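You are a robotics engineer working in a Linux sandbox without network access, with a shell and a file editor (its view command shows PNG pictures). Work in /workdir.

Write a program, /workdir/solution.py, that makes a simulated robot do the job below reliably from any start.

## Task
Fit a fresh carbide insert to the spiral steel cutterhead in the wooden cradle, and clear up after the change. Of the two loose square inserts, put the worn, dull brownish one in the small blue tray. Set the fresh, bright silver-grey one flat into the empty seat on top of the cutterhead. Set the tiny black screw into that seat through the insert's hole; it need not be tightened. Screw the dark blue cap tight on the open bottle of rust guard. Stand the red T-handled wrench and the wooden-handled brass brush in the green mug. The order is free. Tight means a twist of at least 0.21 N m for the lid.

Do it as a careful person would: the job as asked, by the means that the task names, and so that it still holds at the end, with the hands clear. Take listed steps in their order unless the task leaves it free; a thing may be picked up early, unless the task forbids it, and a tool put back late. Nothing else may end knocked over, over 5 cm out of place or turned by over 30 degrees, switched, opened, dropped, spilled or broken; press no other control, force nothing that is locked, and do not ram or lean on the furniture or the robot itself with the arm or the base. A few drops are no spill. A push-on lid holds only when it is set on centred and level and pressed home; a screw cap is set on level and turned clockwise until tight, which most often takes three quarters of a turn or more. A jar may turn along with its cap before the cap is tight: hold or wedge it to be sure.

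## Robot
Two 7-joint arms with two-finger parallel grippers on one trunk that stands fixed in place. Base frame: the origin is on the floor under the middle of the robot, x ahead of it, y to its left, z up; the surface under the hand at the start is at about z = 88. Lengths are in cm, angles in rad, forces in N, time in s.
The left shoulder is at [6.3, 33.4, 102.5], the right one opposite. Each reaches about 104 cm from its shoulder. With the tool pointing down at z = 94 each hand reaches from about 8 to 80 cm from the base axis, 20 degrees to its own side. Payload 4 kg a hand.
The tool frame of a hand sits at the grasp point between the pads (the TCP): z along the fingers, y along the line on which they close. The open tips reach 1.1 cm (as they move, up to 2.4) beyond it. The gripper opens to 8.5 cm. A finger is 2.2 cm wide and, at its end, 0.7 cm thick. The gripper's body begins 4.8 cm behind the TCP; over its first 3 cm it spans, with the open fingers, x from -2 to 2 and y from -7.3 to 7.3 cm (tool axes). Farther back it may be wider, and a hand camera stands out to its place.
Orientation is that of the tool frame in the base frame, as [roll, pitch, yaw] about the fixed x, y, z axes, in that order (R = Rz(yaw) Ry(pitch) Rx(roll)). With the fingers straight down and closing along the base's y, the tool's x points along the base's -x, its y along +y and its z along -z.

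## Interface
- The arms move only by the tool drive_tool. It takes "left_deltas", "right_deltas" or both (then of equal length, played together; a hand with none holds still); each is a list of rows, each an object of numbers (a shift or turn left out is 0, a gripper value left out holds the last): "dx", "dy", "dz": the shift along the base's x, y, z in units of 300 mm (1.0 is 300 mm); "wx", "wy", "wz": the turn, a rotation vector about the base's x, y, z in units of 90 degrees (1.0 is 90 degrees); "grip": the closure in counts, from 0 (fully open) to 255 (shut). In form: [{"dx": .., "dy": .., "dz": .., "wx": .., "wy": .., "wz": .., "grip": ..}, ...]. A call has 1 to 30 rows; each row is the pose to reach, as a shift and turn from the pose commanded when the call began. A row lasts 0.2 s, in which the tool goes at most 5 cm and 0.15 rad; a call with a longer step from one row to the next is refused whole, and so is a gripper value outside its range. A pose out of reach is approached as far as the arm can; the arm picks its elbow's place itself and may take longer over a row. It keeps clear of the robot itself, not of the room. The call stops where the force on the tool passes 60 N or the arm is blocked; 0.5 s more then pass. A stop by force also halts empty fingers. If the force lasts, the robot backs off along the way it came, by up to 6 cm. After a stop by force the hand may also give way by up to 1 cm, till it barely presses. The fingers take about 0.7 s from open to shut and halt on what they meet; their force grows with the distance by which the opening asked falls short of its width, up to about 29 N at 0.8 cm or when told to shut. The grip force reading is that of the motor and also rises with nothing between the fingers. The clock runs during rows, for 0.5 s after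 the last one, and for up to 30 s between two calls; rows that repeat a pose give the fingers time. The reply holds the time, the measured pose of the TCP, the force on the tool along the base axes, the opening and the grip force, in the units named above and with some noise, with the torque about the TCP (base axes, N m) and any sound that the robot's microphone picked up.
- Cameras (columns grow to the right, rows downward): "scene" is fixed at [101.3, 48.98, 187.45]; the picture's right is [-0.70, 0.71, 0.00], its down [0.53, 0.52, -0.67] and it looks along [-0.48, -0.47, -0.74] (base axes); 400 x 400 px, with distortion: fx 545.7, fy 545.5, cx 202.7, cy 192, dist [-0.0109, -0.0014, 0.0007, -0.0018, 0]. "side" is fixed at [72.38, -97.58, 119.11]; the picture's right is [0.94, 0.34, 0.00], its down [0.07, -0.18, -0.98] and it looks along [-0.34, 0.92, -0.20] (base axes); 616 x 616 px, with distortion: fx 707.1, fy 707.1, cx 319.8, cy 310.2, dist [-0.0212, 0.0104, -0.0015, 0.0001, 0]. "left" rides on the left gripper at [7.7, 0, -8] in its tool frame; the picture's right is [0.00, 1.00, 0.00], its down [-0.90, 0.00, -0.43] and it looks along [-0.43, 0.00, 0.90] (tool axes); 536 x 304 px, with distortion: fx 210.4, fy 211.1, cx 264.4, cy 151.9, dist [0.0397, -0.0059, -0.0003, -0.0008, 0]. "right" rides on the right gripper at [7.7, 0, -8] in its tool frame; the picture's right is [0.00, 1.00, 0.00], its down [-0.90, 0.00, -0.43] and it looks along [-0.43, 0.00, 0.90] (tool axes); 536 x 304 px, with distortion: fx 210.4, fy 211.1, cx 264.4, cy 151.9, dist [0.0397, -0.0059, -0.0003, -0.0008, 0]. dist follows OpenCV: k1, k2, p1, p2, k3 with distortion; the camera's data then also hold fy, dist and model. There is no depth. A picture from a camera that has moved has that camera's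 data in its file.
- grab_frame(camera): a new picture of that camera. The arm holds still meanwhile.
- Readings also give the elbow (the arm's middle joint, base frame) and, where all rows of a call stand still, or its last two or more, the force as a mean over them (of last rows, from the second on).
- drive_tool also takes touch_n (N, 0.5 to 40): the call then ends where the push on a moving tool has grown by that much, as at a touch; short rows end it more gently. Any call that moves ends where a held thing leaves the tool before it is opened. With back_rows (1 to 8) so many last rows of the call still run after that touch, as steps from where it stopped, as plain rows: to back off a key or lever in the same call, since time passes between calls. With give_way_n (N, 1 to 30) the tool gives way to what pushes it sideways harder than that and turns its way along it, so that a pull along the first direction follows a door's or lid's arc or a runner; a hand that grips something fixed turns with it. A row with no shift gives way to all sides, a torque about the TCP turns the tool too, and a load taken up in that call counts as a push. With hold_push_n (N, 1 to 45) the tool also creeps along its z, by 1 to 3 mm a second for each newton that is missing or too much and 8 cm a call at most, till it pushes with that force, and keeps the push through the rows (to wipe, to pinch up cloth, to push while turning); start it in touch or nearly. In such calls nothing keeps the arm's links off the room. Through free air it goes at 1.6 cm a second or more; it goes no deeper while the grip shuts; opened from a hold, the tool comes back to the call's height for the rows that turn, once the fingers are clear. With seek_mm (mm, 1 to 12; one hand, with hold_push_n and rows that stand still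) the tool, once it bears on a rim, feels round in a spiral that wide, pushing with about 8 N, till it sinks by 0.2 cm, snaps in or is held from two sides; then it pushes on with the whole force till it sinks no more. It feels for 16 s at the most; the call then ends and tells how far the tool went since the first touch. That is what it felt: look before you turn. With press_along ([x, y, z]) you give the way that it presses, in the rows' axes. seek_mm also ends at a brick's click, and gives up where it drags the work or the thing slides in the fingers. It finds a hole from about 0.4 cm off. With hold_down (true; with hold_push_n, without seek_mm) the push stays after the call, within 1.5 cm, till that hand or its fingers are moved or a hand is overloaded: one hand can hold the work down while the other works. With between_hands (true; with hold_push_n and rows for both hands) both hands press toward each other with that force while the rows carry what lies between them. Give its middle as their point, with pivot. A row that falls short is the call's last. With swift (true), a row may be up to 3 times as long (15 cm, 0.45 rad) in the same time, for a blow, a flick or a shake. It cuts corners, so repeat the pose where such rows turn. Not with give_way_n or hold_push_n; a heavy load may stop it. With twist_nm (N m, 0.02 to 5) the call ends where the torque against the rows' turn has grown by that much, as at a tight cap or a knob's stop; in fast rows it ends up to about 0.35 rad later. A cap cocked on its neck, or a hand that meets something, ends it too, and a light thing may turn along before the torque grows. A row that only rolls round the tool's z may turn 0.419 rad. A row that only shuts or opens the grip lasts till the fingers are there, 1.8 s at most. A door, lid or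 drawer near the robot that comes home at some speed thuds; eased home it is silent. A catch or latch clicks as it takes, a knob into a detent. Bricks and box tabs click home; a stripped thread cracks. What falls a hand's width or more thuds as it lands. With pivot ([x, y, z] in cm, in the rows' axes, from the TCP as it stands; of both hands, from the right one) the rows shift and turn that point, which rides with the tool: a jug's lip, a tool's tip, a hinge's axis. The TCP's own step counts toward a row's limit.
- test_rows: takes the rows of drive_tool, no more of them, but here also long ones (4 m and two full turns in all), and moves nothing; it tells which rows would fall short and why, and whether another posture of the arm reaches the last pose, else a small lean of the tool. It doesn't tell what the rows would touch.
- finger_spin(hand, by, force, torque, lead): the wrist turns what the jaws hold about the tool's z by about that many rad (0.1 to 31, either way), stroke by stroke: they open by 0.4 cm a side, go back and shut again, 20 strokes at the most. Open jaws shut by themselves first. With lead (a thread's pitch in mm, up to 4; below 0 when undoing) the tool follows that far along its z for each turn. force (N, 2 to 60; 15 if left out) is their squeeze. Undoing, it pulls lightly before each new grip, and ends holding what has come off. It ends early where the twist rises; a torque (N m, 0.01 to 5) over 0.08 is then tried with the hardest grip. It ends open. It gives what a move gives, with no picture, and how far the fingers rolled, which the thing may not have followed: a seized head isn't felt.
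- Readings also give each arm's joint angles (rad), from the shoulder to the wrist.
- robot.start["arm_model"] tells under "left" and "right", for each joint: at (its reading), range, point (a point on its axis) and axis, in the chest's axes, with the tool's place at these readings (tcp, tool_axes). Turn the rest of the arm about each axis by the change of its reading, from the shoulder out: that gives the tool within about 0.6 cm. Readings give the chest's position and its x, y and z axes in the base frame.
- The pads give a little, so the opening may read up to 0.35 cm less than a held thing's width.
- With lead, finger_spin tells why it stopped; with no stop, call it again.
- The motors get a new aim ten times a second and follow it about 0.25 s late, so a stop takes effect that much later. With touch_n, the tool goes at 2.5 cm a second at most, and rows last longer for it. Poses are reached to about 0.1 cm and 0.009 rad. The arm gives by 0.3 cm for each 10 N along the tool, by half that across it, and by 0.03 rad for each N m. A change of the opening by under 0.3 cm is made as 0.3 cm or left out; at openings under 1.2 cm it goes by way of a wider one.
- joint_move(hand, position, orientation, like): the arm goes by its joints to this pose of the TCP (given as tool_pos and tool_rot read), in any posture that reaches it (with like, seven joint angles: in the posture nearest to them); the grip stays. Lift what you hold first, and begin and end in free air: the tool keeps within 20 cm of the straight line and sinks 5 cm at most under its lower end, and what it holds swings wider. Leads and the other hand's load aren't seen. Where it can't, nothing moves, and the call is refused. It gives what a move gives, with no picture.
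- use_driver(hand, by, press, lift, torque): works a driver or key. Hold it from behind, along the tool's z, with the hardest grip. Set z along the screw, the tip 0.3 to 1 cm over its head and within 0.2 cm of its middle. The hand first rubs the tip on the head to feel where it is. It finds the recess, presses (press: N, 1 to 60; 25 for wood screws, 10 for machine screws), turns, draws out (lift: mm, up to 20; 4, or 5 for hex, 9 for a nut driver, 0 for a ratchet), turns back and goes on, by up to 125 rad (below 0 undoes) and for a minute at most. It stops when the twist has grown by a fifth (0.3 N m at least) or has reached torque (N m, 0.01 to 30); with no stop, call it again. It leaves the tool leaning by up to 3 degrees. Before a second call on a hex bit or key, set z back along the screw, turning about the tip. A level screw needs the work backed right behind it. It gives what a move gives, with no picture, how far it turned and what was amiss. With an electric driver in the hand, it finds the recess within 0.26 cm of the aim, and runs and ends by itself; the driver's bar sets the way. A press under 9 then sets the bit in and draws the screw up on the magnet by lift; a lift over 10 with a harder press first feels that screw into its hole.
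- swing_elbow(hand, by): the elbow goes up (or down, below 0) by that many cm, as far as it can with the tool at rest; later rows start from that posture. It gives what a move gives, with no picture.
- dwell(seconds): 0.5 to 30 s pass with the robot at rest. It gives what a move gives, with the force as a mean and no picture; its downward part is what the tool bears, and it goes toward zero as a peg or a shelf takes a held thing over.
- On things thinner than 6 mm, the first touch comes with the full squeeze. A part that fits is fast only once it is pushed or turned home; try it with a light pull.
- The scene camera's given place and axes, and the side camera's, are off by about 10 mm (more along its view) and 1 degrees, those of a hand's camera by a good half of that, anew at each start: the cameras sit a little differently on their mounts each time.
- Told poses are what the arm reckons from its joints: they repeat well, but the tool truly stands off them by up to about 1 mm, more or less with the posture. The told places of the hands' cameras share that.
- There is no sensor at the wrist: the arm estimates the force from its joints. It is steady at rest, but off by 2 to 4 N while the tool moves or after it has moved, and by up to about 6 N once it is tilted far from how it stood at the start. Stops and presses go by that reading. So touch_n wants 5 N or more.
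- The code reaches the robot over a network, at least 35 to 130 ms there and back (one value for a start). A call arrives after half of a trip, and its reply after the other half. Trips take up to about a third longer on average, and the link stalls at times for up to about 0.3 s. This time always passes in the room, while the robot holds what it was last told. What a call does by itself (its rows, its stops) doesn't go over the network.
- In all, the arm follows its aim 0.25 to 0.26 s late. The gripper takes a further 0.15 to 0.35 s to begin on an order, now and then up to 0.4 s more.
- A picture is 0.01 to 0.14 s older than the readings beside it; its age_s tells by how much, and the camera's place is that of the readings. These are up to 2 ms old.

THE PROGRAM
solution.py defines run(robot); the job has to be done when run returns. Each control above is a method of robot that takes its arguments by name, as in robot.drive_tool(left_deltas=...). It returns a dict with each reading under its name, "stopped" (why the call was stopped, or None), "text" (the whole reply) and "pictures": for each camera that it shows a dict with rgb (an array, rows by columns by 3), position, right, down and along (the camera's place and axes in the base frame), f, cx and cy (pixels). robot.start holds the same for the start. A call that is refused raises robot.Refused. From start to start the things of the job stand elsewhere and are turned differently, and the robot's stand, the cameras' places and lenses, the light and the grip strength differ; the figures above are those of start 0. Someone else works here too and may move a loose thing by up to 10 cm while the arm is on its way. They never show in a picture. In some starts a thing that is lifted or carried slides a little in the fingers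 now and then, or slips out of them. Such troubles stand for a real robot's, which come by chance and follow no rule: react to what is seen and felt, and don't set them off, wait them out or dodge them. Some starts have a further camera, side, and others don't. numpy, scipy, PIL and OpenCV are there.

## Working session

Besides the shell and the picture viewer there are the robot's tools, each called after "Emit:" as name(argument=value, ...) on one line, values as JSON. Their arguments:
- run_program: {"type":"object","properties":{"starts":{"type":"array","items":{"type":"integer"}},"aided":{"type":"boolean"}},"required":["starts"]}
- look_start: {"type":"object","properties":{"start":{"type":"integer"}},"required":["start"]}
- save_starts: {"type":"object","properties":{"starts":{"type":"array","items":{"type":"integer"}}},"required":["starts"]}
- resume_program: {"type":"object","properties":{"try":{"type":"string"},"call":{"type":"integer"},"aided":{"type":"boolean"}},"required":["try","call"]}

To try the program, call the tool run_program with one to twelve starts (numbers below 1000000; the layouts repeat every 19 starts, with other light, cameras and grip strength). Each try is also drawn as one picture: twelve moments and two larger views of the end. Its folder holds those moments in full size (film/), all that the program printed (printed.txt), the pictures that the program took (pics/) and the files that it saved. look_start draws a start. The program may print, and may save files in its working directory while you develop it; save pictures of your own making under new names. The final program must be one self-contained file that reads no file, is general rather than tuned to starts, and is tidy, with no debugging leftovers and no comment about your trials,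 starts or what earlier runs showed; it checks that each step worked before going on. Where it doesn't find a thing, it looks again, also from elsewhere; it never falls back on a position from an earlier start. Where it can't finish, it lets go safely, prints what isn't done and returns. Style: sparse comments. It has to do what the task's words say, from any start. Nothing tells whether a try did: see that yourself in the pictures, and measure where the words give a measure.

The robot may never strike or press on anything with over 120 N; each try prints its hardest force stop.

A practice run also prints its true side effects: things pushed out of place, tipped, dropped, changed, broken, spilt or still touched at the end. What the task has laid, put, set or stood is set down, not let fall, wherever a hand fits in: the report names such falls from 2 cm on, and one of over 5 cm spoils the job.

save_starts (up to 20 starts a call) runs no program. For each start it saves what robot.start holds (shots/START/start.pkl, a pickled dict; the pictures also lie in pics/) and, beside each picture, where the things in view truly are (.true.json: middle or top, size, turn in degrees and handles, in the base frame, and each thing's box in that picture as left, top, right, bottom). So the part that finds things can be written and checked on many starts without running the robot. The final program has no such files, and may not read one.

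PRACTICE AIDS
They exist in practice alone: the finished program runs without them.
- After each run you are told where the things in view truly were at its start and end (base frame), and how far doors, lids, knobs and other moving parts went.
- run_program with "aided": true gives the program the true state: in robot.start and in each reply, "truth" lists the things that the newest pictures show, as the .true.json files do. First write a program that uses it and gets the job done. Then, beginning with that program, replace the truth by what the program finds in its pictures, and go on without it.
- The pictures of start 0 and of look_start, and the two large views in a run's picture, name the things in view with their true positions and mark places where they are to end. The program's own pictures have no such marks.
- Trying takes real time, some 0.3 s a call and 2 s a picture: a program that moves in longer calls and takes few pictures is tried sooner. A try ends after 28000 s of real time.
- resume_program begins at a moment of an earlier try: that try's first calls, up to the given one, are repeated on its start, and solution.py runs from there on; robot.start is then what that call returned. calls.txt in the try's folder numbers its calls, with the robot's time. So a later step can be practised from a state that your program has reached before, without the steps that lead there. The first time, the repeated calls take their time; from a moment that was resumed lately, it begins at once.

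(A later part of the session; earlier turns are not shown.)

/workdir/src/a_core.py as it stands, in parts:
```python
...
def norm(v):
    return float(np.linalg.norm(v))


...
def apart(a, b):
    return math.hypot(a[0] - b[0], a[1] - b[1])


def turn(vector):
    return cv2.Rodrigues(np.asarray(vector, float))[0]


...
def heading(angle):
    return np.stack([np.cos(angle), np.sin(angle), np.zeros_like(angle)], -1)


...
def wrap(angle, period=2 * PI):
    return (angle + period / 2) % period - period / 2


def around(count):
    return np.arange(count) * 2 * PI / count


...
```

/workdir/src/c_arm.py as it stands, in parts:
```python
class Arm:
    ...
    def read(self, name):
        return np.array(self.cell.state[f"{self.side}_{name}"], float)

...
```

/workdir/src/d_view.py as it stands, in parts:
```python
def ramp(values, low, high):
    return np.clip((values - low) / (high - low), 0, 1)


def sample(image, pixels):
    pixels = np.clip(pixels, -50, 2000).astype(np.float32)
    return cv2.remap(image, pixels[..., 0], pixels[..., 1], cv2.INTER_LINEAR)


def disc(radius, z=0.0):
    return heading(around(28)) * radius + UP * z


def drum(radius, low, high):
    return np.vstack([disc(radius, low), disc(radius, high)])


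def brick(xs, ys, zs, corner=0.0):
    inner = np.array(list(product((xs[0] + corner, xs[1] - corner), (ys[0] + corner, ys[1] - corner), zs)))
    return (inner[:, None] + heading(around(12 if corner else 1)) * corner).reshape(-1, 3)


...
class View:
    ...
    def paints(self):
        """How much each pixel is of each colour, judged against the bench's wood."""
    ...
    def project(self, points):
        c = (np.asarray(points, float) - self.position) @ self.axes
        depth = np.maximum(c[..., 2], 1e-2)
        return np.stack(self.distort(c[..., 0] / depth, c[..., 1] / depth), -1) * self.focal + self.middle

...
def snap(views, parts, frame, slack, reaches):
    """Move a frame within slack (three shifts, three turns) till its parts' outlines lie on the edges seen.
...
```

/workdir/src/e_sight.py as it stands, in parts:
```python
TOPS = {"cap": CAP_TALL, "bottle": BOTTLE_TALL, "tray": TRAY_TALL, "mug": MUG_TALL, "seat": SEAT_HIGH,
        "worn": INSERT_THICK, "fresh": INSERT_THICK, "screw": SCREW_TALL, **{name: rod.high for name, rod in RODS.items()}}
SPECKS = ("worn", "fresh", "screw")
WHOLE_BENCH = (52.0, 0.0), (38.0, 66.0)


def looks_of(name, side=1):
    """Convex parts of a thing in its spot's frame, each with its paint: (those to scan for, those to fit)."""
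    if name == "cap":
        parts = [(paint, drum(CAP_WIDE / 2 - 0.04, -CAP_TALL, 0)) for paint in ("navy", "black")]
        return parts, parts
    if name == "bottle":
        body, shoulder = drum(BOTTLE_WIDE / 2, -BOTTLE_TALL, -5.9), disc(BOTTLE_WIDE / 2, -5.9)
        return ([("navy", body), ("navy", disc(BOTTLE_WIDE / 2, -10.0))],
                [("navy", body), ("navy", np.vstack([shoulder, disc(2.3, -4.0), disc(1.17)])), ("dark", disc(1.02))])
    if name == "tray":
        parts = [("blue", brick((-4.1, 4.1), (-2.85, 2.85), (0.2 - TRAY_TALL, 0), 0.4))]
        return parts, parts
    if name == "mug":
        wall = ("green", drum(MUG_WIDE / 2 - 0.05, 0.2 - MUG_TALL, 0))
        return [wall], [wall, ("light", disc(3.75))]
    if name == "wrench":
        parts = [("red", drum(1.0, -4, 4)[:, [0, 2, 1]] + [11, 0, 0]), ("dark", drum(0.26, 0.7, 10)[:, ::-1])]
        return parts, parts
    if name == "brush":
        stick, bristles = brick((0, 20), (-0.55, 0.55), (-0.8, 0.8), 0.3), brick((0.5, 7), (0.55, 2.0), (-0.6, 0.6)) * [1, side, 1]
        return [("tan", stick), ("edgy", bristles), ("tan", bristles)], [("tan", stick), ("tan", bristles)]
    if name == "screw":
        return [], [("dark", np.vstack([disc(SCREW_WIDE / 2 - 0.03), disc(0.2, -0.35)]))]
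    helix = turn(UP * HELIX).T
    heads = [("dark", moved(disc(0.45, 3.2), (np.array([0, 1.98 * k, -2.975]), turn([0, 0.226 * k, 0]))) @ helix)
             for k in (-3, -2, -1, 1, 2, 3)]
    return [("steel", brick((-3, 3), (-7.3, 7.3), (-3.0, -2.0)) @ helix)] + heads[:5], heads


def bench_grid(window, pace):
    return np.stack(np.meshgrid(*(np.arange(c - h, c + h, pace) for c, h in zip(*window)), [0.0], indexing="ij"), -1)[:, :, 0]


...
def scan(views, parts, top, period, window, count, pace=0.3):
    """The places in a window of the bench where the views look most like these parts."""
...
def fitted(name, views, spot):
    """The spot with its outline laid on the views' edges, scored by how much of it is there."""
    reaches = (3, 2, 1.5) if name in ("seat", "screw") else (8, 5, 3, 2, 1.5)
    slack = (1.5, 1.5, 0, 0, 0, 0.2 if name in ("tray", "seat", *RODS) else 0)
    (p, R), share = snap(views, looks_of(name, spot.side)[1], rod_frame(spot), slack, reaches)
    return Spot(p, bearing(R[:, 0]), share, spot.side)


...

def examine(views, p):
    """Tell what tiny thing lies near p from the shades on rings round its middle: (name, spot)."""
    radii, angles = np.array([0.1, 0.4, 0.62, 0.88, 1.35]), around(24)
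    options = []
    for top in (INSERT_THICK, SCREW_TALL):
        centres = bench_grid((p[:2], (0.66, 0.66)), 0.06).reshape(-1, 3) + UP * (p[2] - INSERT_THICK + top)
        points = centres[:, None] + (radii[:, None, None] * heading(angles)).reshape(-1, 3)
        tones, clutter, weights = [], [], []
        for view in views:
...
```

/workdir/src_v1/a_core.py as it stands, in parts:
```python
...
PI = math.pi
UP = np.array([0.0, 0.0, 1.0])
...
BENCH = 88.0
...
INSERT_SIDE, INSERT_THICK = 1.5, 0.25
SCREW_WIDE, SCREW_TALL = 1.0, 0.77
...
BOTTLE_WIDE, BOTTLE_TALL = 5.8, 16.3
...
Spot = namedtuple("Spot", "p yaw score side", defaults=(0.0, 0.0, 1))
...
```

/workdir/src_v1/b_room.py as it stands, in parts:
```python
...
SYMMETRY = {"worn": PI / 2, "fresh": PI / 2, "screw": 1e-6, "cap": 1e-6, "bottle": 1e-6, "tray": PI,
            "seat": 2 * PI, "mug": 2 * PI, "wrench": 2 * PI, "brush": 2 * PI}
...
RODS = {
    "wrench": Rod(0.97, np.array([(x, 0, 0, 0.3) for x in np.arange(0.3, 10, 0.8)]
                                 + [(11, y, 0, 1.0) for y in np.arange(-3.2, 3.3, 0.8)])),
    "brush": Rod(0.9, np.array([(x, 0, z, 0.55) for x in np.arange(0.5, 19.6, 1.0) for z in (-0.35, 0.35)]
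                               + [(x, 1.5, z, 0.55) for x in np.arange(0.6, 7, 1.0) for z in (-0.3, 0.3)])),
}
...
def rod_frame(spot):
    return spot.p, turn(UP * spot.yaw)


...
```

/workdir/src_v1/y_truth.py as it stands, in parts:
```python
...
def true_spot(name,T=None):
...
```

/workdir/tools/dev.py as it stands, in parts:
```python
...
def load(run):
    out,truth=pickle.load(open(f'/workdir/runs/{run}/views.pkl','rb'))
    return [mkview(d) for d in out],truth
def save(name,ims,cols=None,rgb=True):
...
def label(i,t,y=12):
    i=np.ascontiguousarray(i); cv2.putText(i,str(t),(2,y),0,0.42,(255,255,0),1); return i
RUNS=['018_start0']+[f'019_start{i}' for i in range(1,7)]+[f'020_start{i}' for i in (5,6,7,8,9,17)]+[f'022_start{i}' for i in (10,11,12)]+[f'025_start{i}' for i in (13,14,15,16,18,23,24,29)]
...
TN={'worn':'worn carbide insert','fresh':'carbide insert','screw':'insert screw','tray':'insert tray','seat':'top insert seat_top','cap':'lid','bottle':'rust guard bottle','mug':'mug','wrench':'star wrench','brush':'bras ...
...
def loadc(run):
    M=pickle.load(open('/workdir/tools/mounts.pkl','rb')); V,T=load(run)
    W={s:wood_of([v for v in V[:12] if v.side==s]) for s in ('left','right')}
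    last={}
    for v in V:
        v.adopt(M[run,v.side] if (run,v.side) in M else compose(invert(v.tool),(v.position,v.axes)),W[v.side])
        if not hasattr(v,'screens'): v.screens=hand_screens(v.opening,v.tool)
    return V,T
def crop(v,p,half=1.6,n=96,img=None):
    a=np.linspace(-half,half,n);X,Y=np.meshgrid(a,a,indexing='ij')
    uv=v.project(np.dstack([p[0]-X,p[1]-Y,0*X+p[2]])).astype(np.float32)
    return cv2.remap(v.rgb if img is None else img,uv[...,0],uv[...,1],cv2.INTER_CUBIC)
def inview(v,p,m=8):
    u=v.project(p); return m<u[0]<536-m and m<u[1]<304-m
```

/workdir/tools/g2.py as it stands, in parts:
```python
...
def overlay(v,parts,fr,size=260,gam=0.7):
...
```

```bash
cd /workdir/tools; cat > d4.py <<'E'
from dev import *
O=pickle.load(open('feat0.pkl','rb'))+pickle.load(open('feat1.pkl','rb'))
np.set_printoptions(precision=2)
def sc(o):
    I,S=o['I'],o['S']
    ring=I[1]-(I[0]+I[2])/2
    return ring,I[8],I[9],I[10],I[6]
for tag in ('survey','close'):
    for n in ('worn','fresh','false'):
        a=np.array([sc(o) for o in O if o['tag']==tag and o['n']==n]); print(tag,n,len(a))
        for q in (0,5,50,95,100): print('   ',np.percentile(a,q,axis=0))
for o in O:
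    if o['n']!='false' and (o['err']>0.2 or o['yaw']>6): print(o['r'],o['tag'],o['i'],o['n'],o['k'],round(o['err'],2),round(o['yaw']),o['S' if o['n']=='screw' else 'I'])
print('false with low clutter')
for o in O:
    if o['n']=='false' and o['I'][8]<0.06 and (sc(o)[0]>0.02): print(o['r'],o['tag'],o['i'],o['p'][:2],'I',o['I'],round(sc(o)[0],2))
    if o['n']=='false' and o['S'][8]<0.07 and (o['S'][0]>0.5): print(o['r'],o['tag'],o['i'],o['p'][:2],'S',o['S'][:9])
E
python3 d4.py | cut -c1-170 | head -80
```

```text
survey worn 24
    [0.05 0.01 0.08 0.01 0.01]
    [0.08 0.02 0.08 0.01 0.01]
    [0.13 0.02 0.13 0.02 0.03]
    [0.21 0.04 0.16 0.03 0.08]
    [0.22 0.04 0.16 0.03 0.09]
survey fresh 24
    [-0.03  0.02  0.17  0.02  0.19]
    [0.01 0.02 0.18 0.03 0.19]
    [0.05 0.02 0.21 0.04 0.22]
    [0.1  0.04 0.29 0.06 0.28]
    [0.13 0.05 0.3  0.08 0.32]
survey false 648
    [-0.04  0.    0.    0.   -0.4 ]
    [ 0.    0.05  0.04  0.   -0.23]
    [0.05 0.1  0.14 0.02 0.  ]
    [0.17 0.31 0.54 0.06 0.09]
    [0.31 0.65 0.97 0.16 0.21]
close worn 70
    [-0.12  0.02  0.06  0.   -0.56]
    [ 0.01  0.02  0.09  0.01 -0.54]
    [0.32 0.04 0.18 0.04 0.04]
    [0.46 0.38 0.52 0.17 0.13]
    [0.53 0.52 0.63 0.25 0.14]
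close fresh 63
    [-0.01  0.01  0.05  0.01  0.01]
    [0.04 0.02 0.14 0.05 0.08]
    [0.21 0.03 0.36 0.1  0.27]
    [0.35 0.04 0.52 0.17 0.37]
    [0.38 0.09 0.61 0.23 0.39]
close false 883
    [-0.04  0.01  0.    0.   -0.54]
    [-0.    0.03  0.04  0.   -0.18]
    [0.05 0.2  0.19 0.03 0.03]
    [0.24 0.49 0.48 0.09 0.31]
    [0.58 0.61 0.88 0.18 0.6 ]
018_start0 close 34 screw 0 0.27 0 [ 1.06  0.6   0.23  0.07  0.27  0.13  0.03 -0.01  0.03  0.    0.  ]
018_start0 close 34 worn 1 0.68 28 [-0.23  0.01 -0.   -0.01 -0.51 -0.36 -0.23 -0.07  0.36  0.32  0.02]
018_start0 close 35 screw 0 0.27 0 [ 1.15  0.77  0.23  0.08  0.31  0.14  0.04 -0.    0.03  0.    0.  ]
018_start0 close 35 worn 1 0.92 30 [-0.27 -0.1  -0.05 -0.02 -0.5  -0.36 -0.25 -0.06  0.39  0.38  0.06]
019_start2 close 35 screw 0 0.21 0 [1.32 0.77 0.22 0.03 0.32 0.15 0.06 0.01 0.03 0.   0.  ]
019_start4 close 22 worn 2 0.28 2 [ 0.16  0.6   0.5   0.23  0.02 -0.02  0.01  0.01  0.04  0.28  0.04]
019_start4 close 28 fresh 6 0.66 3 [-0.32  0.06  0.03  0.06  0.23  0.11  0.07  0.01  0.09  0.13  0.06]
020_start6 close 34 worn 5 1.02 42 [-0.29 -0.14 -0.05 -0.02 -0.3  -0.19 -0.13 -0.02  0.38  0.23  0.03]
020_start6 close 35 worn 6 1.13 40 [-0.18 -0.12 -0.08 -0.01 -0.17 -0.13 -0.12 -0.01  0.38  0.23  0.03]
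022_start11 close 21 screw 0 0.2 0 [ 1.08  0.67  0.24  0.09  0.25  0.1   0.01 -0.02  0.03  0.    0.  ]
022_start11 close 28 screw 0 1.0 0 [ 1.46  0.52  0.13  0.04 -0.19 -0.05 -0.02 -0.01  0.01  0.    0.  ]
025_start13 close 21 fresh 7 1.47 6 [ 0.03  0.06  0.07  0.02  0.   -0.    0.01  0.    0.01  0.05  0.01]
025_start13 close 22 fresh 3 1.21 28 [ 0.07  0.11  0.07  0.02 -0.    0.01  0.01  0.    0.01  0.06  0.01]
025_start15 close 36 worn 1 0.25 4 [ 0.24 -0.02 -0.4  -0.12 -0.32 -0.45 -0.41 -0.22  0.38  0.47  0.08]
025_start24 close 22 worn 4 0.21 2 [ 0.09  0.49  0.37  0.2   0.03 -0.    0.02  0.    0.03  0.18  0.03]
019_start3 close 21 fresh 1 0.73 44 [-0.21  0.1   0.02  0.02  0.27  0.11  0.05  0.01  0.01  0.07  0.02]
019_start5 survey 0 worn 1 0.3 2 [ 0.21  0.39  0.22  0.08  0.03 -0.01  0.02  0.02  0.03  0.14  0.02]
019_start5 survey 0 fresh 9 0.24 1 [ 0.17  0.13 -0.05 -0.01  0.14  0.2   0.22  0.12  0.02  0.2   0.04]
020_start5 survey 0 worn 1 0.27 3 [ 0.25  0.37  0.23  0.08  0.02 -0.    0.02  0.02  0.02  0.15  0.02]
020_start5 survey 0 fresh 7 0.24 0 [ 0.17  0.13 -0.04 -0.01  0.14  0.2   0.21  0.12  0.02  0.2   0.04]
020_start9 close 21 worn 2 0.28 0 [0.12 0.45 0.48 0.25 0.01 0.02 0.02 0.01 0.03 0.23 0.03]
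020_start9 close 22 worn 2 0.36 1 [0.18 0.57 0.57 0.3  0.02 0.03 0.02 0.02 0.04 0.27 0.04]
020_start9 close 31 worn 1 0.29 0 [ 0.17  0.1  -0.22 -0.03 -0.2  -0.5  -0.54 -0.31  0.36  0.5   0.2 ]
020_start9 close 37 worn 3 0.51 1 [-0.19  0.03 -0.16 -0.08 -0.46 -0.5  -0.49 -0.31  0.38  0.37  0.1 ]
020_start9 close 38 worn 3 0.3 30 [-0.09  0.2   0.15  0.07 -0.42 -0.36 -0.17 -0.05  0.38  0.26  0.04]
022_start10 close 22 worn 2 0.21 2 [ 0.11  0.64  0.25  0.25 -0.02 -0.02  0.09  0.01  0.02  0.17  0.04]
022_start12 close 37 worn 1 0.21 13 [ 0.2   0.01  0.04  0.08 -0.24 -0.5  -0.47 -0.2   0.37  0.55  0.09]
022_start12 close 38 worn 1 0.51 10 [ 0.2  -0.04 -0.03  0.14 -0.41 -0.56 -0.55 -0.25  0.37  0.63  0.11]
025_start16 survey 0 worn 7 0.24 1 [0.25 0.27 0.19 0.08 0.02 0.01 0.02 0.02 0.02 0.13 0.02]
025_start16 close 27 worn 1 0.21 0 [ 0.15  0.13 -0.31 -0.05 -0.13 -0.47 -0.49 -0.29  0.36  0.47  0.21]
025_start16 close 28 worn 2 0.27 0 [ 0.2   0.15 -0.29 -0.01 -0.18 -0.45 -0.5  -0.28  0.36  0.52  0.25]
025_start16 close 37 worn 4 1.13 31 [-0.06 -0.03 -0.01  0.03  0.17  0.16  0.11  0.01  0.52  0.2   0.1 ]
025_start23 survey 0 fresh 5 0.27 1 [ 0.16 -0.01 -0.19 -0.1   0.2   0.24  0.23  0.14  0.03  0.21  0.04]
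025_start23 close 22 worn 2 0.39 3 [ 0.18  0.53  0.51  0.3  -0.01  0.01  0.02 -0.    0.02  0.21  0.04]
025_start23 close 23 worn 2 0.21 4 [ 0.13  0.54  0.2   0.15 -0.01 -0.02  0.04  0.01  0.02  0.08  0.01]
025_start23 close 39 screw 0 0.27 0 [1.2  0.6  0.18 0.06 0.22 0.11 0.03 0.   0.02 0.   0.  ]
false with low clutter
018_start0 survey 0 [22.4 65.1] I [-0.04  0.09  0.12  0.03  0.01  0.01  0.02 -0.    0.04  0.1   0.02] 0.05
018_start0 survey 0 [66.8 63. ] I [-0.16  0.09 -0.07  0.   -0.01 -0.02 -0.01 -0.01  0.05  0.08  0.03] 0.2
018_start0 close 34 [ 54.23 -15.83] I [0.46 0.47 0.4  0.14 0.12 0.24 0.31 0.08 0.04 0.52 0.02] 0.04
018_start0 close 34 [ 54.23 -15.83] S [0.83 0.54 0.23 0.13 0.5  0.39 0.12 0.07 0.03]
019_start2 survey 0 [ 52.4 -60.3] I [ 0.14  0.18  0.13  0.06 -0.27 -0.22 -0.15 -0.05  0.06  0.21  0.04] 0.04
019_start2 survey 0 [61.7 38.4] I [0.43 0.4  0.26 0.09 0.08 0.07 0.06 0.03 0.06 0.18 0.02] 0.05
019_start2 survey 0 [ 22.7 -65.4] I [-0.07  0.07  0.11  0.02  0.04  0.03  0.04  0.01  0.05  0.11  0.03] 0.05Exception ignored on flushing sys.stdout:
BrokenPipeError: [Errno 32] Broken pipe
```

```bash
cd /workdir/tools; cat > d5.py <<'E'
from dev import *
L=[('020_start9',21,'worn'),('020_start9',22,'worn'),('025_start23',22,'worn'),('025_start23',23,'worn'),('019_start4',22,'worn'),('022_start10',22,'worn'),('019_start4',28,'fresh'),('025_start13',21,'fresh'),('019_start3',21,'fresh'),('018_start0',34,'screw'),('022_start11',28,'screw'),('025_start23',39,'screw')]
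ims=[]
for r,i,n in L:
    V,T=loadc(r); v=V[i]; s=true_spot(n,v.truth)
    im=crop(v,s.p,2.2,264); im=(255*(im/255.)**0.7).astype(np.uint8)
    c=132; k=60
    P=brick((-.75,.75),(-.75,.75),(0,0))[[0,2,6,4]]@turn(UP*s.yaw).T if n!='screw' else disc(0.5)
    for q in P: cv2.circle(im,(int(c-q[1]*k),int(c-q[0]*k)),2,(255,255,0),-1)
    ims.append(label(im,f'{r} {i} {n} {v.tag}'))
save('a',ims,4)
E
python3 d5.py
```

```text
(no output)
```

View /workdir/view/a.png

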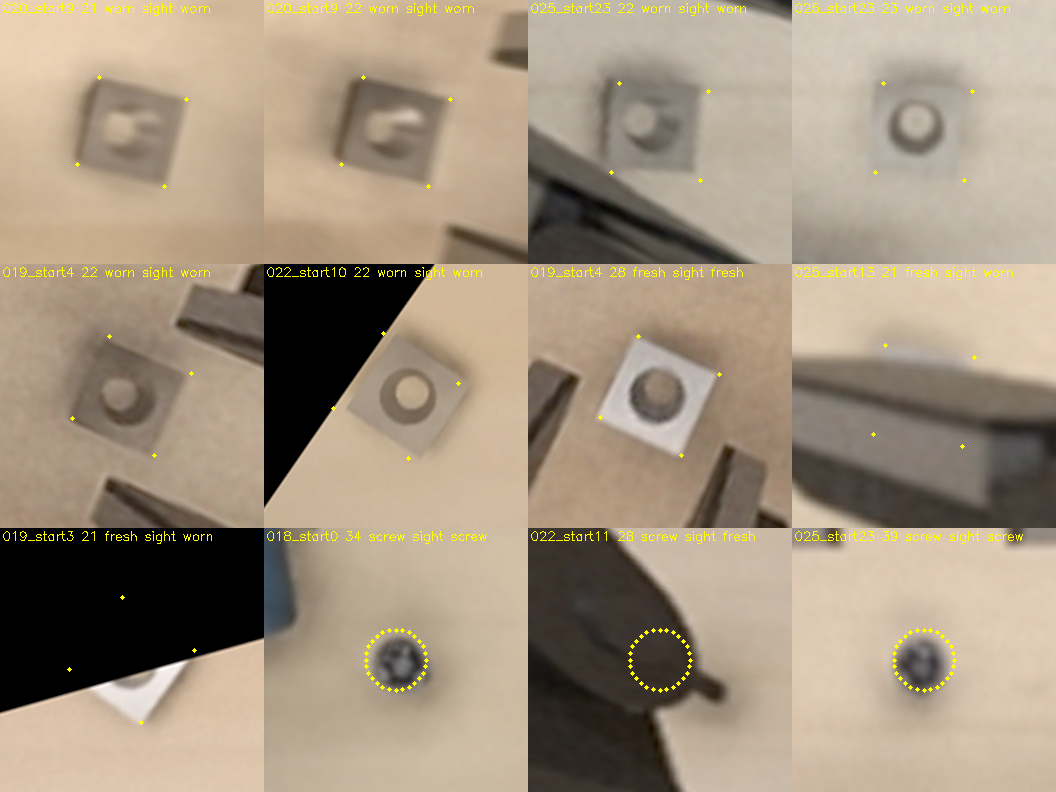

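```bash
cd /workdir/tools; grep -h "moved" ../runs/02[0-5]*/log.txt | cut -c1-150 | awk '{k=$3$4; c[k]++; if (c[k]<=4) print}' | head -40; grep -h "in hand \(worn\|fresh\|screw\|cap\)" ../runs/025_start1[34]/log.txt | cut -c1-110; cat > d6.py <<'E'
from g2 import *
ims=[]
for r in ['025_start16','020_start8','025_start13']:
    V,T=loadc(r); s=true_spot('bottle',V[11].truth); row=[]
    for v in V[:12]:
        if inview(v,s.p-UP*8,15):
            o=overlay(v,looks_of('bottle')[1],rod_frame(s),220)
            if o is not None: row.append(label(o,v.index))
    ims+=row[:5]+[np.zeros((220,220,3))]*(5-len(row))
save('a',ims,5)
E
python3 d6.py
```

```text
   !! moved insert tray [43.5, -13.9, 88.8] -> [34.7, -17.5, 88.8] yaw -86.0 -86.0 tilt 0
   !! moved star wrench [26.1, 10.0, 95.0] -> [25.4, 9.9, 94.3] yaw -22.0 -18.0 tilt 63
   !! moved star wrench [25.3, 9.9, 94.3] -> [25.1, 10.2, 94.3] yaw -18.0 -17.0 tilt 60
   !! moved star wrench [25.0, 10.2, 94.3] -> [24.7, 10.3, 94.3] yaw -17.0 -18.0 tilt 58
   !! moved mug [27.3, 41.4, 92.9] -> [27.1, 41.2, 92.7] yaw -9.0 -9.0 tilt 0
   !! moved star wrench [34.1, 35.8, 94.7] -> [34.3, 35.5, 94.7] yaw 140.0 140.0 tilt 78
   !! moved insert tray [43.4, -29.2, 88.8] -> [41.9, -23.0, 88.8] yaw -123.0 -122.0 tilt 0
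   !! moved insert tray [41.9, -23.0, 88.8] -> [41.7, -22.4, 88.8] yaw -122.0 -122.0 tilt 0
  in hand cap [-0.    0.05  1.84] tilt 0 open 2.9 44.7
  in hand cap [-0.01  0.03  1.92] tilt 0 open 2.9 44.3
  in hand worn [-0.05 -0.03  2.36] tilt 0 open 1.47 8.8
  in hand worn [0.04 0.03 2.37] tilt 0 open 1.47 8.9
  in hand fresh [-0.03  0.04  2.3 ] tilt 0 open 1.47 8.0
  in hand fresh [-0.02  0.03  2.31] tilt 0 open 1.47 8.3
  in hand fresh [ 0.01 -0.01  2.33] tilt 0 open 1.47 7.9
  in hand screw [0.02 0.01 2.31] tilt 1 open 0.94 1.9
  in hand screw [ 0.1  -0.01  2.35] tilt 0 open 0.94 1.2
  in hand screw [ 0.04 -0.01  2.32] tilt 0 open 0.94 1.7
  in hand cap [ 0.07 -0.04  1.95] tilt 1 open 2.93 39.8
  in hand cap [-0.02  0.03  1.92] tilt 0 open 2.93 39.5
  in hand worn [ 0.04 -0.05  2.38] tilt 2 open 1.48 6.9
  in hand worn [ 0.05 -0.04  2.28] tilt 2 open 1.48 6.3
  in hand fresh [-0.03 -0.04  2.36] tilt 0 open 1.48 7.5
  in hand fresh [-0.01  0.    2.26] tilt 0 open 1.48 7.7
  in hand fresh [-0.06  0.02  2.3 ] tilt 0 open 1.48 8.2
  in hand screw [0.01 0.01 2.34] tilt 1 open 0.91 1.2
  in hand screw [0.03 0.05 2.38] tilt 1 open 0.91 1.2
  in hand screw [-0.03  0.03  2.32] tilt 1 open 0.91 1.0
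```

View /workdir/view/a.png

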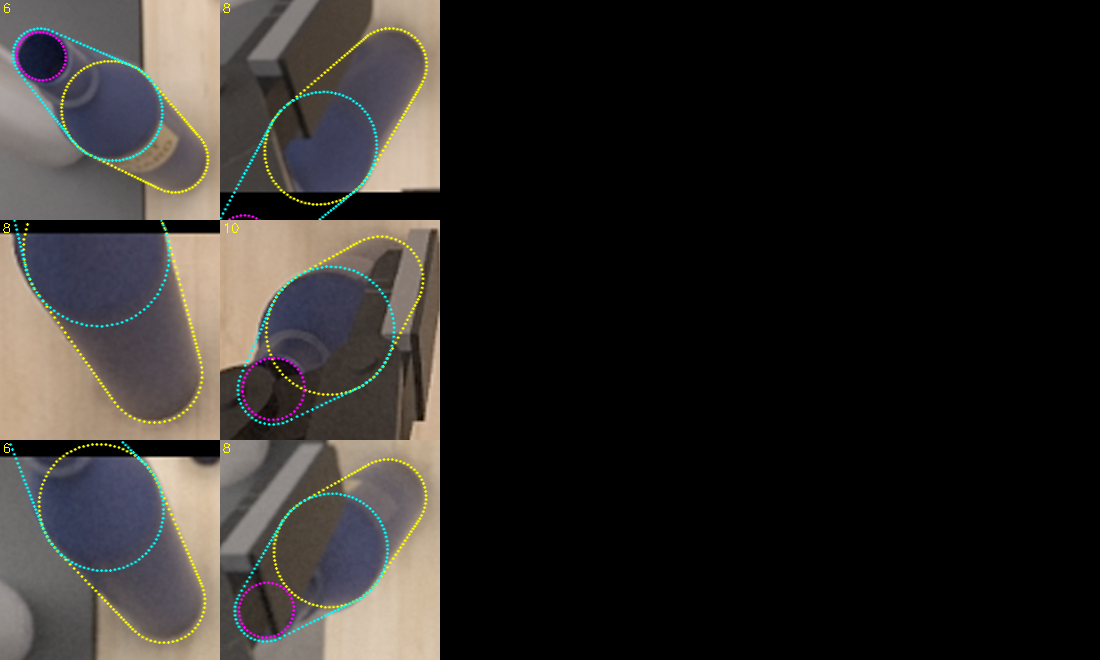

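```bash
cd /workdir/tools; cat > d7.py <<'E'
from dev import *
R=BOTTLE_WIDE/2
OP={'a':[('navy',disc(R,-5.9)),('black',disc(R,-15))],
 'b':[('navy',disc(R,-5.9)),('navy',disc(R,-10)),('black',disc(R,-15))],
 'c':[('navy',disc(2.3,-4.0)),('navy',disc(R,-7)),('black',disc(R,-15))],
 'd':[('navy',disc(R,-5.9)),('black',disc(R,-11)),('black',disc(R,-15.5))],
 'e':[('navy',disc(R,-5.9))]}
FIT={'n':None,'k':[("black",drum(R,-BOTTLE_TALL,-5.9)),("navy",np.vstack([disc(R,-5.9),disc(2.3,-4.0),disc(1.17)])),("dark",disc(1.02))],
 't':[("tone",drum(R,-BOTTLE_TALL,-5.9)),("navy",np.vstack([disc(R,-5.9),disc(2.3,-4.0),disc(1.17)])),("dark",disc(1.02))]}
FIT['n']=looks_of('bottle')[1]
res={k:[] for k in OP}; fr={k:[] for k in FIT}
for r in RUNS:
    V,T=loadc(r); S=V[:12]; tr=true_spot('bottle',V[11].truth)
    for k,parts in OP.items():
        C=scan(S,parts,BENCH+BOTTLE_TALL,1e-6,WHOLE_BENCH,8)
        i=[j for j,c in enumerate(C) if apart(c.p,tr.p)<1.6]; o=[c.score for c in C if apart(c.p,tr.p)>4.5]
        res[k].append((i[0] if i else 9,C[i[0]].score if i else 0,apart(C[i[0]].p,tr.p) if i else 0,(o[0] if o else 0)/(C[i[0]].score if i else 0.01)))
        if k=='b':
            for q,fp in FIT.items():
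                F=[snap(S,fp,rod_frame(c),(1.5,1.5,0,0,0,0),(8,5,3,2,1.5)) for c in C]
                g=[(s,apart(f[0],tr.p)) for f,s in F if apart(f[0],tr.p)<1]; b=[s for f,s in F if apart(f[0],tr.p)>1]
                fr[q].append((*max(g or [(0,9)]),max(b or [0])))
for D in (res,fr):
  for k,a in D.items(): a=np.array(a); print(k,a.min(0),np.median(a,0),a.max(0))
E
python3 d7.py
```

```text
a [0.    0.379 0.    0.   ] [0.    0.466 0.141 0.393] [0.    0.524 0.707 0.544]
b [0.    0.274 0.1   0.   ] [0.    0.395 0.224 0.   ] [0.    0.468 0.894 0.712]
c [0.    0.311 0.    0.   ] [0.    0.402 0.283 0.403] [0.    0.439 0.583 0.584]
d [0.    0.174 0.1   0.   ] [0.    0.387 0.2   0.   ] [1.    0.451 1.281 0.799]
e [0.    0.528 0.    0.   ] [0.    0.605 0.283 0.29 ] [0.    0.81  0.412 0.927]
n [0.396 0.01  0.109] [0.498 0.129 0.191] [0.681 0.611 0.269]
k [0.703 0.006 0.   ] [0.777 0.1   0.162] [0.884 0.207 0.362]
t [0.78  0.005 0.   ] [0.858 0.07  0.338] [0.896 0.269 0.501]
```

```bash
cd /workdir; python3 - <<'E'
import re
s=open('src/e_sight.py').read()
s=s[:s.index('def examine')]
s=s.replace('''WHOLE_BENCH = (52.0, 0.0), (38.0, 66.0)
''','''WHOLE_BENCH = (52.0, 0.0), (38.0, 66.0)
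LEAST_SHARE = {"cap": 0.55, "bottle": 0.5, "tray": 0.6, "mug": 0.3, "seat": 0.85, "wrench": 0.5, "brush": 0.5}
''')
s=s.replace('''        body, shoulder = drum(BOTTLE_WIDE / 2, -BOTTLE_TALL, -5.9), disc(BOTTLE_WIDE / 2, -5.9)
        return ([("navy", body), ("navy", disc(BOTTLE_WIDE / 2, -10.0))],
                [("navy", body), ("navy", np.vstack([shoulder, disc(2.3, -4.0), disc(1.17)])), ("dark", disc(1.02))])
''','''        body, shoulder = ("black", drum(BOTTLE_WIDE / 2, -BOTTLE_TALL, -5.9)), disc(BOTTLE_WIDE / 2, -5.9)
        return ([body, ("navy", shoulder)],
                [body, ("navy", np.vstack([shoulder, disc(2.3, -4.0), disc(1.17)])), ("dark", disc(1.02))])
''')
s=s.replace('''    if name == "screw":
        return [], [("dark", np.vstack([disc(SCREW_WIDE / 2 - 0.03), disc(0.2, -0.35)]))]
''','''    if name in SPECKS:
        head = [("dark", np.vstack([disc(SCREW_WIDE / 2 - 0.08), disc(0.2, -0.35)]))]
        plate = [("tone", brick((-0.75, 0.75), (-0.75, 0.75), (-INSERT_THICK, 0))), ("tone", disc(0.48))]
        return [("edgy", disc(0.8))], head if name == "screw" else plate
''')
s=s.replace('''    reaches = (3, 2, 1.5) if name in ("seat", "screw") else (8, 5, 3, 2, 1.5)
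    slack = (1.5, 1.5, 0, 0, 0, 0.2 if name in ("tray", "seat", *RODS) else 0)
''','''    reaches = (4, 3, 2, 1.5) if name in ("seat", *SPECKS) else (8, 5, 3, 2, 1.5)
    slack = (1.5, 1.5, 0, 0, 0, 0 if name in ("cap", "bottle", "mug", "screw") else 0.2)
''')
s+='''def ring_tones(views, centres, angles):
    """Darkness and coolness on four rings round each centre against the ground about it, and how rough that is."""
    radii = np.array([0.1, 0.4, 0.62, 0.88, 1.35])
    points = centres[:, None] + (radii[:, None, None] * heading(angles)).reshape(-1, 3)
    tones, rough, total = 0.0, 1.0, 1.0
    for view in views:
        if not sample(view.free, view.project(centres.mean(0)[None, None])):
            continue
        pixels = view.project(points)
        free, tone = (sample(image, pixels).reshape(len(centres), len(radii), len(angles), -1)
                      for image in (view.free, view.paints["tone"]))
        outer, clear = tone[:, -1], free[:, -1] > 0.99
        ground = (outer * clear).sum(1) / (clear.sum(1) + 1e-6)
        steps = np.linalg.norm((outer - np.roll(outer, 1, 1)) * clear * np.roll(clear, 1, 1) * [1, 2], axis=-1).mean(1)
        steps += 0.5 * ramp(np.linalg.norm((ground - [0.2, 0]) * [0.3, 1], axis=-1), 0.2, 0.5)
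        weight = ramp(free.mean((1, 2, 3)), 0.6, 0.95) / (np.median(steps) + 0.02) ** 2
        tones = tones + weight[:, None, None, None] * (tone - ground[:, None, None]) * (free > 0.99)
        rough, total = rough + weight * steps, total + weight
    total = total * np.ones(len(centres))
    return tones * np.ones((len(centres), len(radii), len(angles), 2)) / total[:, None, None, None], rough / total


def examine(name, views, p):
    """The best place near p for a tiny thing, scored from 0 to 1 by how much it looks like one."""
    centres, angles = bench_grid((p[:2], (0.66, 0.66)), 0.06).reshape(-1, 3) + UP * (BENCH + TOPS[name]), around(24)
    tones, rough = ring_tones(views, centres, angles)
    rings = tones.mean(2)
    dark, face = rings[..., 0].T, (rings[:, 2] - rings[:, 3]) * [1, 2]
    rim, edge = dark[1] - (dark[0] + dark[2]) / 2, np.linalg.norm(face, axis=1)
    at = np.argmax(dark[0] + dark[1] - dark[2] if name == "screw" else rim + edge)
    plain = ramp(rough[at], 0.1, 0.04) * ramp(dark[3, at], 0.5, 0.3)
    blot = ramp(dark[0, at] - dark[2, at], 0.3, 0.6)
    if name == "screw":
        return Spot(centres[at], 0.0, plain * blot * ramp(dark[3, at] / max(dark[0, at], 0.1), 0.3, 0.15))
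    corners = tones[at, 3] @ (face[at] * [1, 2]) @ np.exp(4j * angles)
    cool = rings[at, 2, 1]
    kind = ramp(cool, 0.09, 0.19) if name == "fresh" else ramp(cool, 0.2, 0.1) * ramp(dark[1, at], 0.08, 0.2)
    return Spot(centres[at], np.angle(corners) / 4 + PI / 4, plain * (1 - blot) * kind * ramp(rim[at] + edge[at], 0.06, 0.2))
'''
open('src/e_sight.py','w').write(s)
E
cd tools; cat > d2.py <<'E'
from dev import *
OUT=[]
def test(r,S,truth,window,count,tag):
    tr={n:true_spot(n,truth) for n in SPECKS}
    C=scan(S,looks_of('worn')[0],BENCH+INSERT_THICK,1e-6,window,count)
    for n in SPECKS:
        for k,c in enumerate(C):
            e=examine(n,S,c.p); near=[m for m in tr if apart(tr[m].p,e.p)<0.8]
            f=fitted(n,S,e) if e.score>0.05 else e._replace(score=0)
            OUT.append(dict(r=r,tag=tag,i=S[0].index,n=n,is_=near[0] if near else 'false',k=k,e=e,f=f,err0=apart(e.p,tr[n].p),err=apart(f.p,tr[n].p),yaw=abs(np.degrees(wrap(f.yaw-tr[n].yaw,SYMMETRY[n]))),want=S[0].tag[6:],z=tr[n].p[2]))
for r in RUNS[int(sys.argv[1])::2]:
    V,T=loadc(r)
    test(r,V[:12],V[11].truth,WHOLE_BENCH,30,'survey')
    for v in V:
        n=v.tag[6:]
        if v.tag[:5]=='sight' and n in SPECKS and TN[n] in v.seen: test(r,[v],v.truth,(true_spot(n,v.truth).p[:2]+[.13,.07],(10,10)),8,'close')
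pickle.dump([{k:tuple(x) if isinstance(x,tuple) else x for k,x in o.items()} for o in OUT],open(f'feat{sys.argv[1]}.pkl','wb'))
E
cat > d3.py <<'E'
from dev import *
O=pickle.load(open('feat0.pkl','rb'))+pickle.load(open('feat1.pkl','rb'))
np.set_printoptions(precision=2)
for tag in ('survey','close'):
    for n in SPECKS:
        L=[o for o in O if o['tag']==tag and o['n']==n and o['is_']==n and (tag=='survey' or o['want']==n)]
        a=np.array([(o['e'][2],o['f'][2],o['err0'],o['err'],o['yaw']) for o in L]); print(tag,n,len(a),*[np.percentile(a,q,axis=0) for q in (0,5,50,95,100)])
        for o in L:
            if o['e'][2]<0.5 or o['err']>0.2: print('    weak',o['r'],o['i'],np.array([o['e'][2],o['f'][2],o['err0'],o['err']]))
        F=[o for o in O if o['tag']==tag and o['n']==n and o['is_']!=n and o['e'][2]>0.3]
        for o in sorted(F,key=lambda o:-o['e'][2]*o['f'][2])[:5]: print('    false',o['r'],o['i'],o['is_'],o['e'][0][:2],np.array([o['e'][2],o['f'][2]]),len(F))
E
time (python3 d2.py 0 & python3 d2.py 1; wait); python3 d3.py
```

```text
survey worn 24 [0.69 0.66 0.03 0.   0.04] [0.75 0.75 0.03 0.01 0.12] [1.   0.84 0.12 0.08 1.44] [1.   0.93 0.29 0.19 3.5 ] [1.   0.96 0.3  0.2  7.22]
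    false 020_start17 0 false [68.6 65.4] [1.   0.75] 79
    false 019_start3 0 false [ 57.56 -63.18] [1.   0.67] 79
    false 019_start3 0 false [22.76 65.34] [1.   0.67] 79
    false 025_start24 0 screw [ 34.1  -30.12] [1.   0.64] 79
    false 020_start5 0 screw [ 34.34 -30.18] [1.   0.61] 79
survey fresh 24 [0.26 0.82 0.02 0.02 0.03] [0.57 0.92 0.02 0.03 0.09] [1.   0.98 0.08 0.07 0.41] [1.   1.   0.24 0.21 1.37] [1.   1.   0.27 0.22 1.56]
    weak 018_start0 0 [0.26 1.   0.06 0.08]
    weak 025_start24 0 [1.   0.92 0.1  0.2 ]
    weak 019_start5 0 [1.   0.98 0.24 0.22]
    weak 020_start5 0 [1.   1.   0.24 0.21]
    false 019_start2 0 false [65.   38.34] [0.43 0.83] 1
survey screw 23 [0.85 0.92 0.04 0.01 0.  ] [0.89 0.94 0.04 0.01 0.  ] [1.   1.   0.08 0.07 0.  ] [1.   1.   0.13 0.15 0.  ] [1.   1.   0.14 0.18 0.  ]
    false 025_start14 0 false [51.62 60.72] [0.58 0.75] 10
    false 025_start18 0 false [ 47.42 -56.04] [0.44 0.85] 10
    false 018_start0 0 false [66.86 63.18] [0.33 0.  ] 10
    false 019_start2 0 false [48.38 61.56] [1. 0.] 10
    false 019_start4 0 false [21.86 60.42] [1. 0.] 10
close worn 53 [0.35 0.65 0.04 0.01 0.02] [0.54 0.71 0.04 0.01 0.03] [0.99 0.92 0.04 0.06 0.59] [1.   0.99 0.32 0.17 2.53] [ 1.    1.    0.58  0.39 43.46]
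    weak 019_start1 21 [0.44 1.   0.04 0.03]
    weak 019_start3 22 [0.49 0.95 0.04 0.04]
    weak 022_start10 29 [0.35 0.71 0.58 0.39]
    false 022_start11 27 screw [48.05 -3.89] [1.   0.58] 140
    false 022_start11 22 screw [48.65 -4.17] [1.   0.55] 140
    false 020_start9 24 screw [ 36.15 -16.01] [1.   0.54] 140
    false 019_start4 35 screw [31.97 19.99] [1.   0.54] 140
    false 020_start6 35 screw [44.81  0.99] [0.83 0.62] 140
close fresh 50 [0.   0.   0.04 0.01 0.01] [0.   0.   0.04 0.02 0.04] [0.58 1.   0.04 0.06 0.41] [1.   1.   0.17 0.13 1.39] [1.   1.   0.69 0.69 6.8 ]
    weak 018_start0 27 [0.3  1.   0.09 0.08]
    weak 018_start0 28 [0.2  1.   0.04 0.08]
    weak 019_start4 28 [0.08 1.   0.04 0.07]
    weak 019_start4 28 [0.   0.   0.66 0.66]
    weak 020_start8 27 [0.2  1.   0.09 0.07]
    weak 020_start8 28 [0.   0.   0.04 0.04]
    weak 020_start17 31 [0.27 1.   0.04 0.1 ]
    weak 025_start13 28 [0.38 1.   0.09 0.09]
    weak 025_start18 28 [0.47 1.   0.09 0.08]
    weak 025_start24 28 [0.43 1.   0.04 0.14]
    weak 019_start1 28 [0.28 1.   0.09 0.03]
    weak 019_start3 27 [0.33 1.   0.04 0.03]
    weak 019_start3 28 [0.4  0.97 0.04 0.05]
    weak 019_start3 49 [0.43 0.97 0.04 0.04]
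    weak 020_start5 29 [0.22 1.   0.13 0.09]
    weak 020_start7 28 [0.12 1.   0.04 0.09]
    weak 020_start9 31 [0.4  1.   0.04 0.06]
    weak 022_start10 35 [0.   0.   0.04 0.04]
    weak 025_start16 28 [0.41 1.   0.04 0.06]
    weak 025_start23 30 [0.09 1.   0.09 0.09]
    weak 025_start29 27 [0.   0.   0.69 0.69]
    weak 025_start29 28 [0.03 0.   0.04 0.04]
    false 018_start0 34 false [ 54.35 -15.89] [0.68 0.68] 10
    false 020_start9 24 worn [ 29.97 -23.93] [0.46 0.9 ] 10
    false 019_start1 21 worn [ 28.67 -27.77] [0.38 1.  ] 10
    false 019_start3 22 worn [ 37.23 -33.87] [0.36 0.95] 10
    false 019_start1 22 worn [ 28.67 -27.77] [0.35 0.92] 10
close screw 44 [0.63 0.7  0.04 0.   0.  ] [0.93 0.79 0.04 0.02 0.  ] [1.   1.   0.09 0.07 0.  ] [1.   1.   0.26 0.16 0.  ] [1.   1.   0.27 0.28 0.  ]
    weak 020_start5 36 [1.   1.   0.17 0.28]
    false 025_start24 28 fresh [ 58.15 -17.49] [1. 1.] 92
    false 019_start1 28 fresh [ 29.87 -10.89] [1. 1.] 92
    false 019_start3 22 worn [ 37.35 -33.69] [1. 1.] 92
    false 020_start7 28 fresh [ 31.95 -25.41] [1. 1.] 92
    false 022_start10 35 fresh [25.97  6.19] [1. 1.] 92
real	0m36.221s
user	1m10.796s
sys	0m0.748s
```

```bash
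cd /workdir; python3 - <<'E'
s=open('src/e_sight.py').read()
a=s.index('    plain = ramp(rough[at]')
s=s[:a]+'''    plain = ramp(rough[at], 0.09, 0.04)
    if name == "screw":
        blot = ramp(dark[0, at], 0.5, 0.85) * ramp(dark[1, at], 0.2, 0.4) * ramp(edge[at], 0.45, 0.3)
        return Spot(centres[at], 0.0, plain * blot * ramp(abs(dark[3, at]), 0.3, 0.15))
    corners = tones[at, 3] @ (face[at] * [1, 2]) @ np.exp(4j * angles)
    cool = rings[at, 2, 1]
    kind = ramp(cool, 0.1, 0.19) if name == "fresh" else ramp(cool, 0.2, 0.11) * ramp(dark[1, at], 0.1, 0.2)
    even = ramp(np.abs(tones[at, 2, :, 0] - dark[2, at]).mean(), 0.3, 0.18)
    return Spot(centres[at], np.angle(corners) / 4 + PI / 4, plain * even * kind * ramp(rim[at] + edge[at], 0.08, 0.2))
'''
open('src/e_sight.py','w').write(s)
E
cd tools; (python3 d2.py 0 & python3 d2.py 1; wait); python3 d3.py; cat > d8.py <<'E'
from dev import *
O=pickle.load(open('feat0.pkl','rb'))+pickle.load(open('feat1.pkl','rb'))
F=[o for o in O if o['is_']!=o['n'] and o['e'][2]>0.3 and o['tag']==sys.argv[1]]
F=sorted(F,key=lambda o:-o['e'][2]*o['f'][2]); ims=[]; seen=[]
for o in F:
    if any(o['r']==q['r'] and apart(o['e'][0],q['e'][0])<1.5 for q in seen): continue
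    seen.append(o); V,T=loadc(o['r']); p=o['e'][0]
    L=[v for v in (V[:12] if o['tag']=='survey' else [V[o['i']]]) if inview(v,p,1) and v.free[tuple(v.project(p).astype(int)[::-1])]]
    v=min(L,key=lambda v:norm(v.position-p))
    ims.append(label(label(crop(v,p,3.5,140),f"{o['n']} {o['e'][2]:.2f} {o['f'][2]:.2f}"),f"{p[0]:.0f},{p[1]:.0f} n{len(L)}",135))
    if len(ims)==24: break
save('a',ims,8)
E
python3 d8.py survey
```

```text
survey worn 24 [0.64 0.66 0.03 0.   0.04] [0.71 0.75 0.03 0.01 0.12] [1.   0.84 0.12 0.08 1.44] [1.   0.93 0.29 0.19 3.5 ] [1.   0.96 0.3  0.2  7.22]
    false 020_start17 0 false [68.6 65.4] [1.   0.75] 62
    false 019_start3 0 false [ 57.56 -63.18] [1.   0.67] 62
    false 019_start2 0 false [65.   38.34] [0.67 0.83] 62
    false 022_start12 0 screw [ 42.98 -15.18] [0.94 0.57] 62
    false 020_start6 0 screw [45.02  1.5 ] [0.87 0.6 ] 62
survey fresh 24 [0.5  0.82 0.02 0.02 0.03] [0.82 0.92 0.02 0.03 0.09] [1.   0.98 0.08 0.07 0.41] [1.   1.   0.24 0.21 1.37] [1.   1.   0.27 0.22 1.56]
    weak 020_start17 0 [0.5  1.   0.17 0.13]
    weak 025_start24 0 [1.   0.92 0.1  0.2 ]
    weak 019_start5 0 [1.   0.98 0.24 0.22]
    weak 020_start5 0 [1.   1.   0.24 0.21]
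    false 019_start2 0 false [65.   38.34] [0.36 0.83] 1
survey screw 23 [0.82 0.92 0.04 0.01 0.  ] [0.85 0.94 0.04 0.01 0.  ] [1.   1.   0.08 0.07 0.  ] [1.   1.   0.13 0.15 0.  ] [1.   1.   0.14 0.18 0.  ]
    false 025_start14 0 false [51.62 60.72] [0.5  0.75] 3
    false 025_start18 0 false [ 47.42 -56.04] [0.32 0.85] 3
    false 025_start13 0 false [51.44 60.96] [0.3  0.75] 3
close worn 53 [0.25 0.65 0.04 0.01 0.02] [0.66 0.71 0.04 0.01 0.03] [1.   0.92 0.04 0.06 0.59] [1.   0.99 0.32 0.17 2.53] [ 1.    1.    0.58  0.39 43.46]
    weak 022_start10 29 [0.25 0.71 0.58 0.39]
    false 025_start14 21 false [ 23.87 -17.77] [1.  0.5] 67
    false 025_start24 21 screw [ 33.63 -30.19] [1.  0.5] 67
    false 025_start14 37 screw [32.07 -8.81] [1.   0.44] 67
    false 018_start0 34 screw [ 46.13 -18.95] [1.   0.42] 67
    false 020_start9 38 screw [ 36.35 -16.27] [1.   0.41] 67
close fresh 50 [0.   0.   0.04 0.01 0.01] [0.64 0.95 0.04 0.02 0.02] [0.99 1.   0.04 0.06 0.42] [1.   1.   0.17 0.13 1.39] [1.   1.   0.69 0.69 6.8 ]
    weak 019_start4 28 [0.   0.   0.66 0.66]
    weak 025_start29 27 [0.   0.   0.69 0.69]
    false 019_start1 21 worn [ 28.67 -27.77] [0.42 1.  ] 4
    false 019_start3 22 worn [ 37.23 -33.87] [0.41 0.95] 4
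    false 020_start9 24 worn [ 29.97 -23.93] [0.4 0.9] 4
    false 020_start7 27 false [ 22.17 -19.83] [0.37 0.44] 4
close screw 44 [0.46 0.7  0.04 0.   0.  ] [0.91 0.79 0.04 0.02 0.  ] [1.   1.   0.09 0.07 0.  ] [1.   1.   0.26 0.16 0.  ] [1.   1.   0.27 0.28 0.  ]
    weak 020_start6 35 [0.46 0.94 0.15 0.16]
    weak 020_start5 36 [1.   1.   0.17 0.28]
    false 022_start11 28 false [47.87 -4.85] [1.   0.88] 16
    false 022_start11 37 false [51.61  2.57] [1.   0.81] 16
    false 020_start6 35 false [42.23 -3.69] [0.75 0.9 ] 16
    false 019_start4 21 worn [33.49  5.55] [0.55 1.  ] 16
    false 018_start0 34 false [ 53.81 -16.01] [0.76 0.62] 16
```

View /workdir/view/a.png

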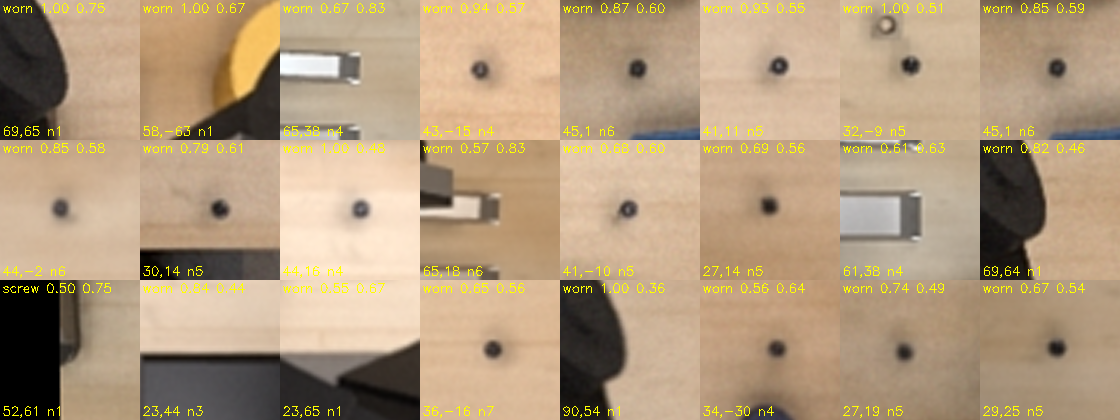

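```bash
cd /workdir/tools; cat > d9.py <<'E'
from dev import *
V,T=loadc(sys.argv[1]); ims=[]
for i in map(int,sys.argv[2:]):
    v=V[i]; im=(255*(v.rgb/255.)**0.6).astype(np.uint8); c,_=cv2.findContours((v.free<0.5).astype(np.uint8),cv2.RETR_LIST,cv2.CHAIN_APPROX_NONE); cv2.drawContours(im,c,-1,(255,255,0),1); ims.append(label(im,f'{i} {v.tag} {v.opening:.1f}'))
save('a',ims,2)
E
python3 d9.py 020_start17 0 3 13 22
```

```text
(no output)
```

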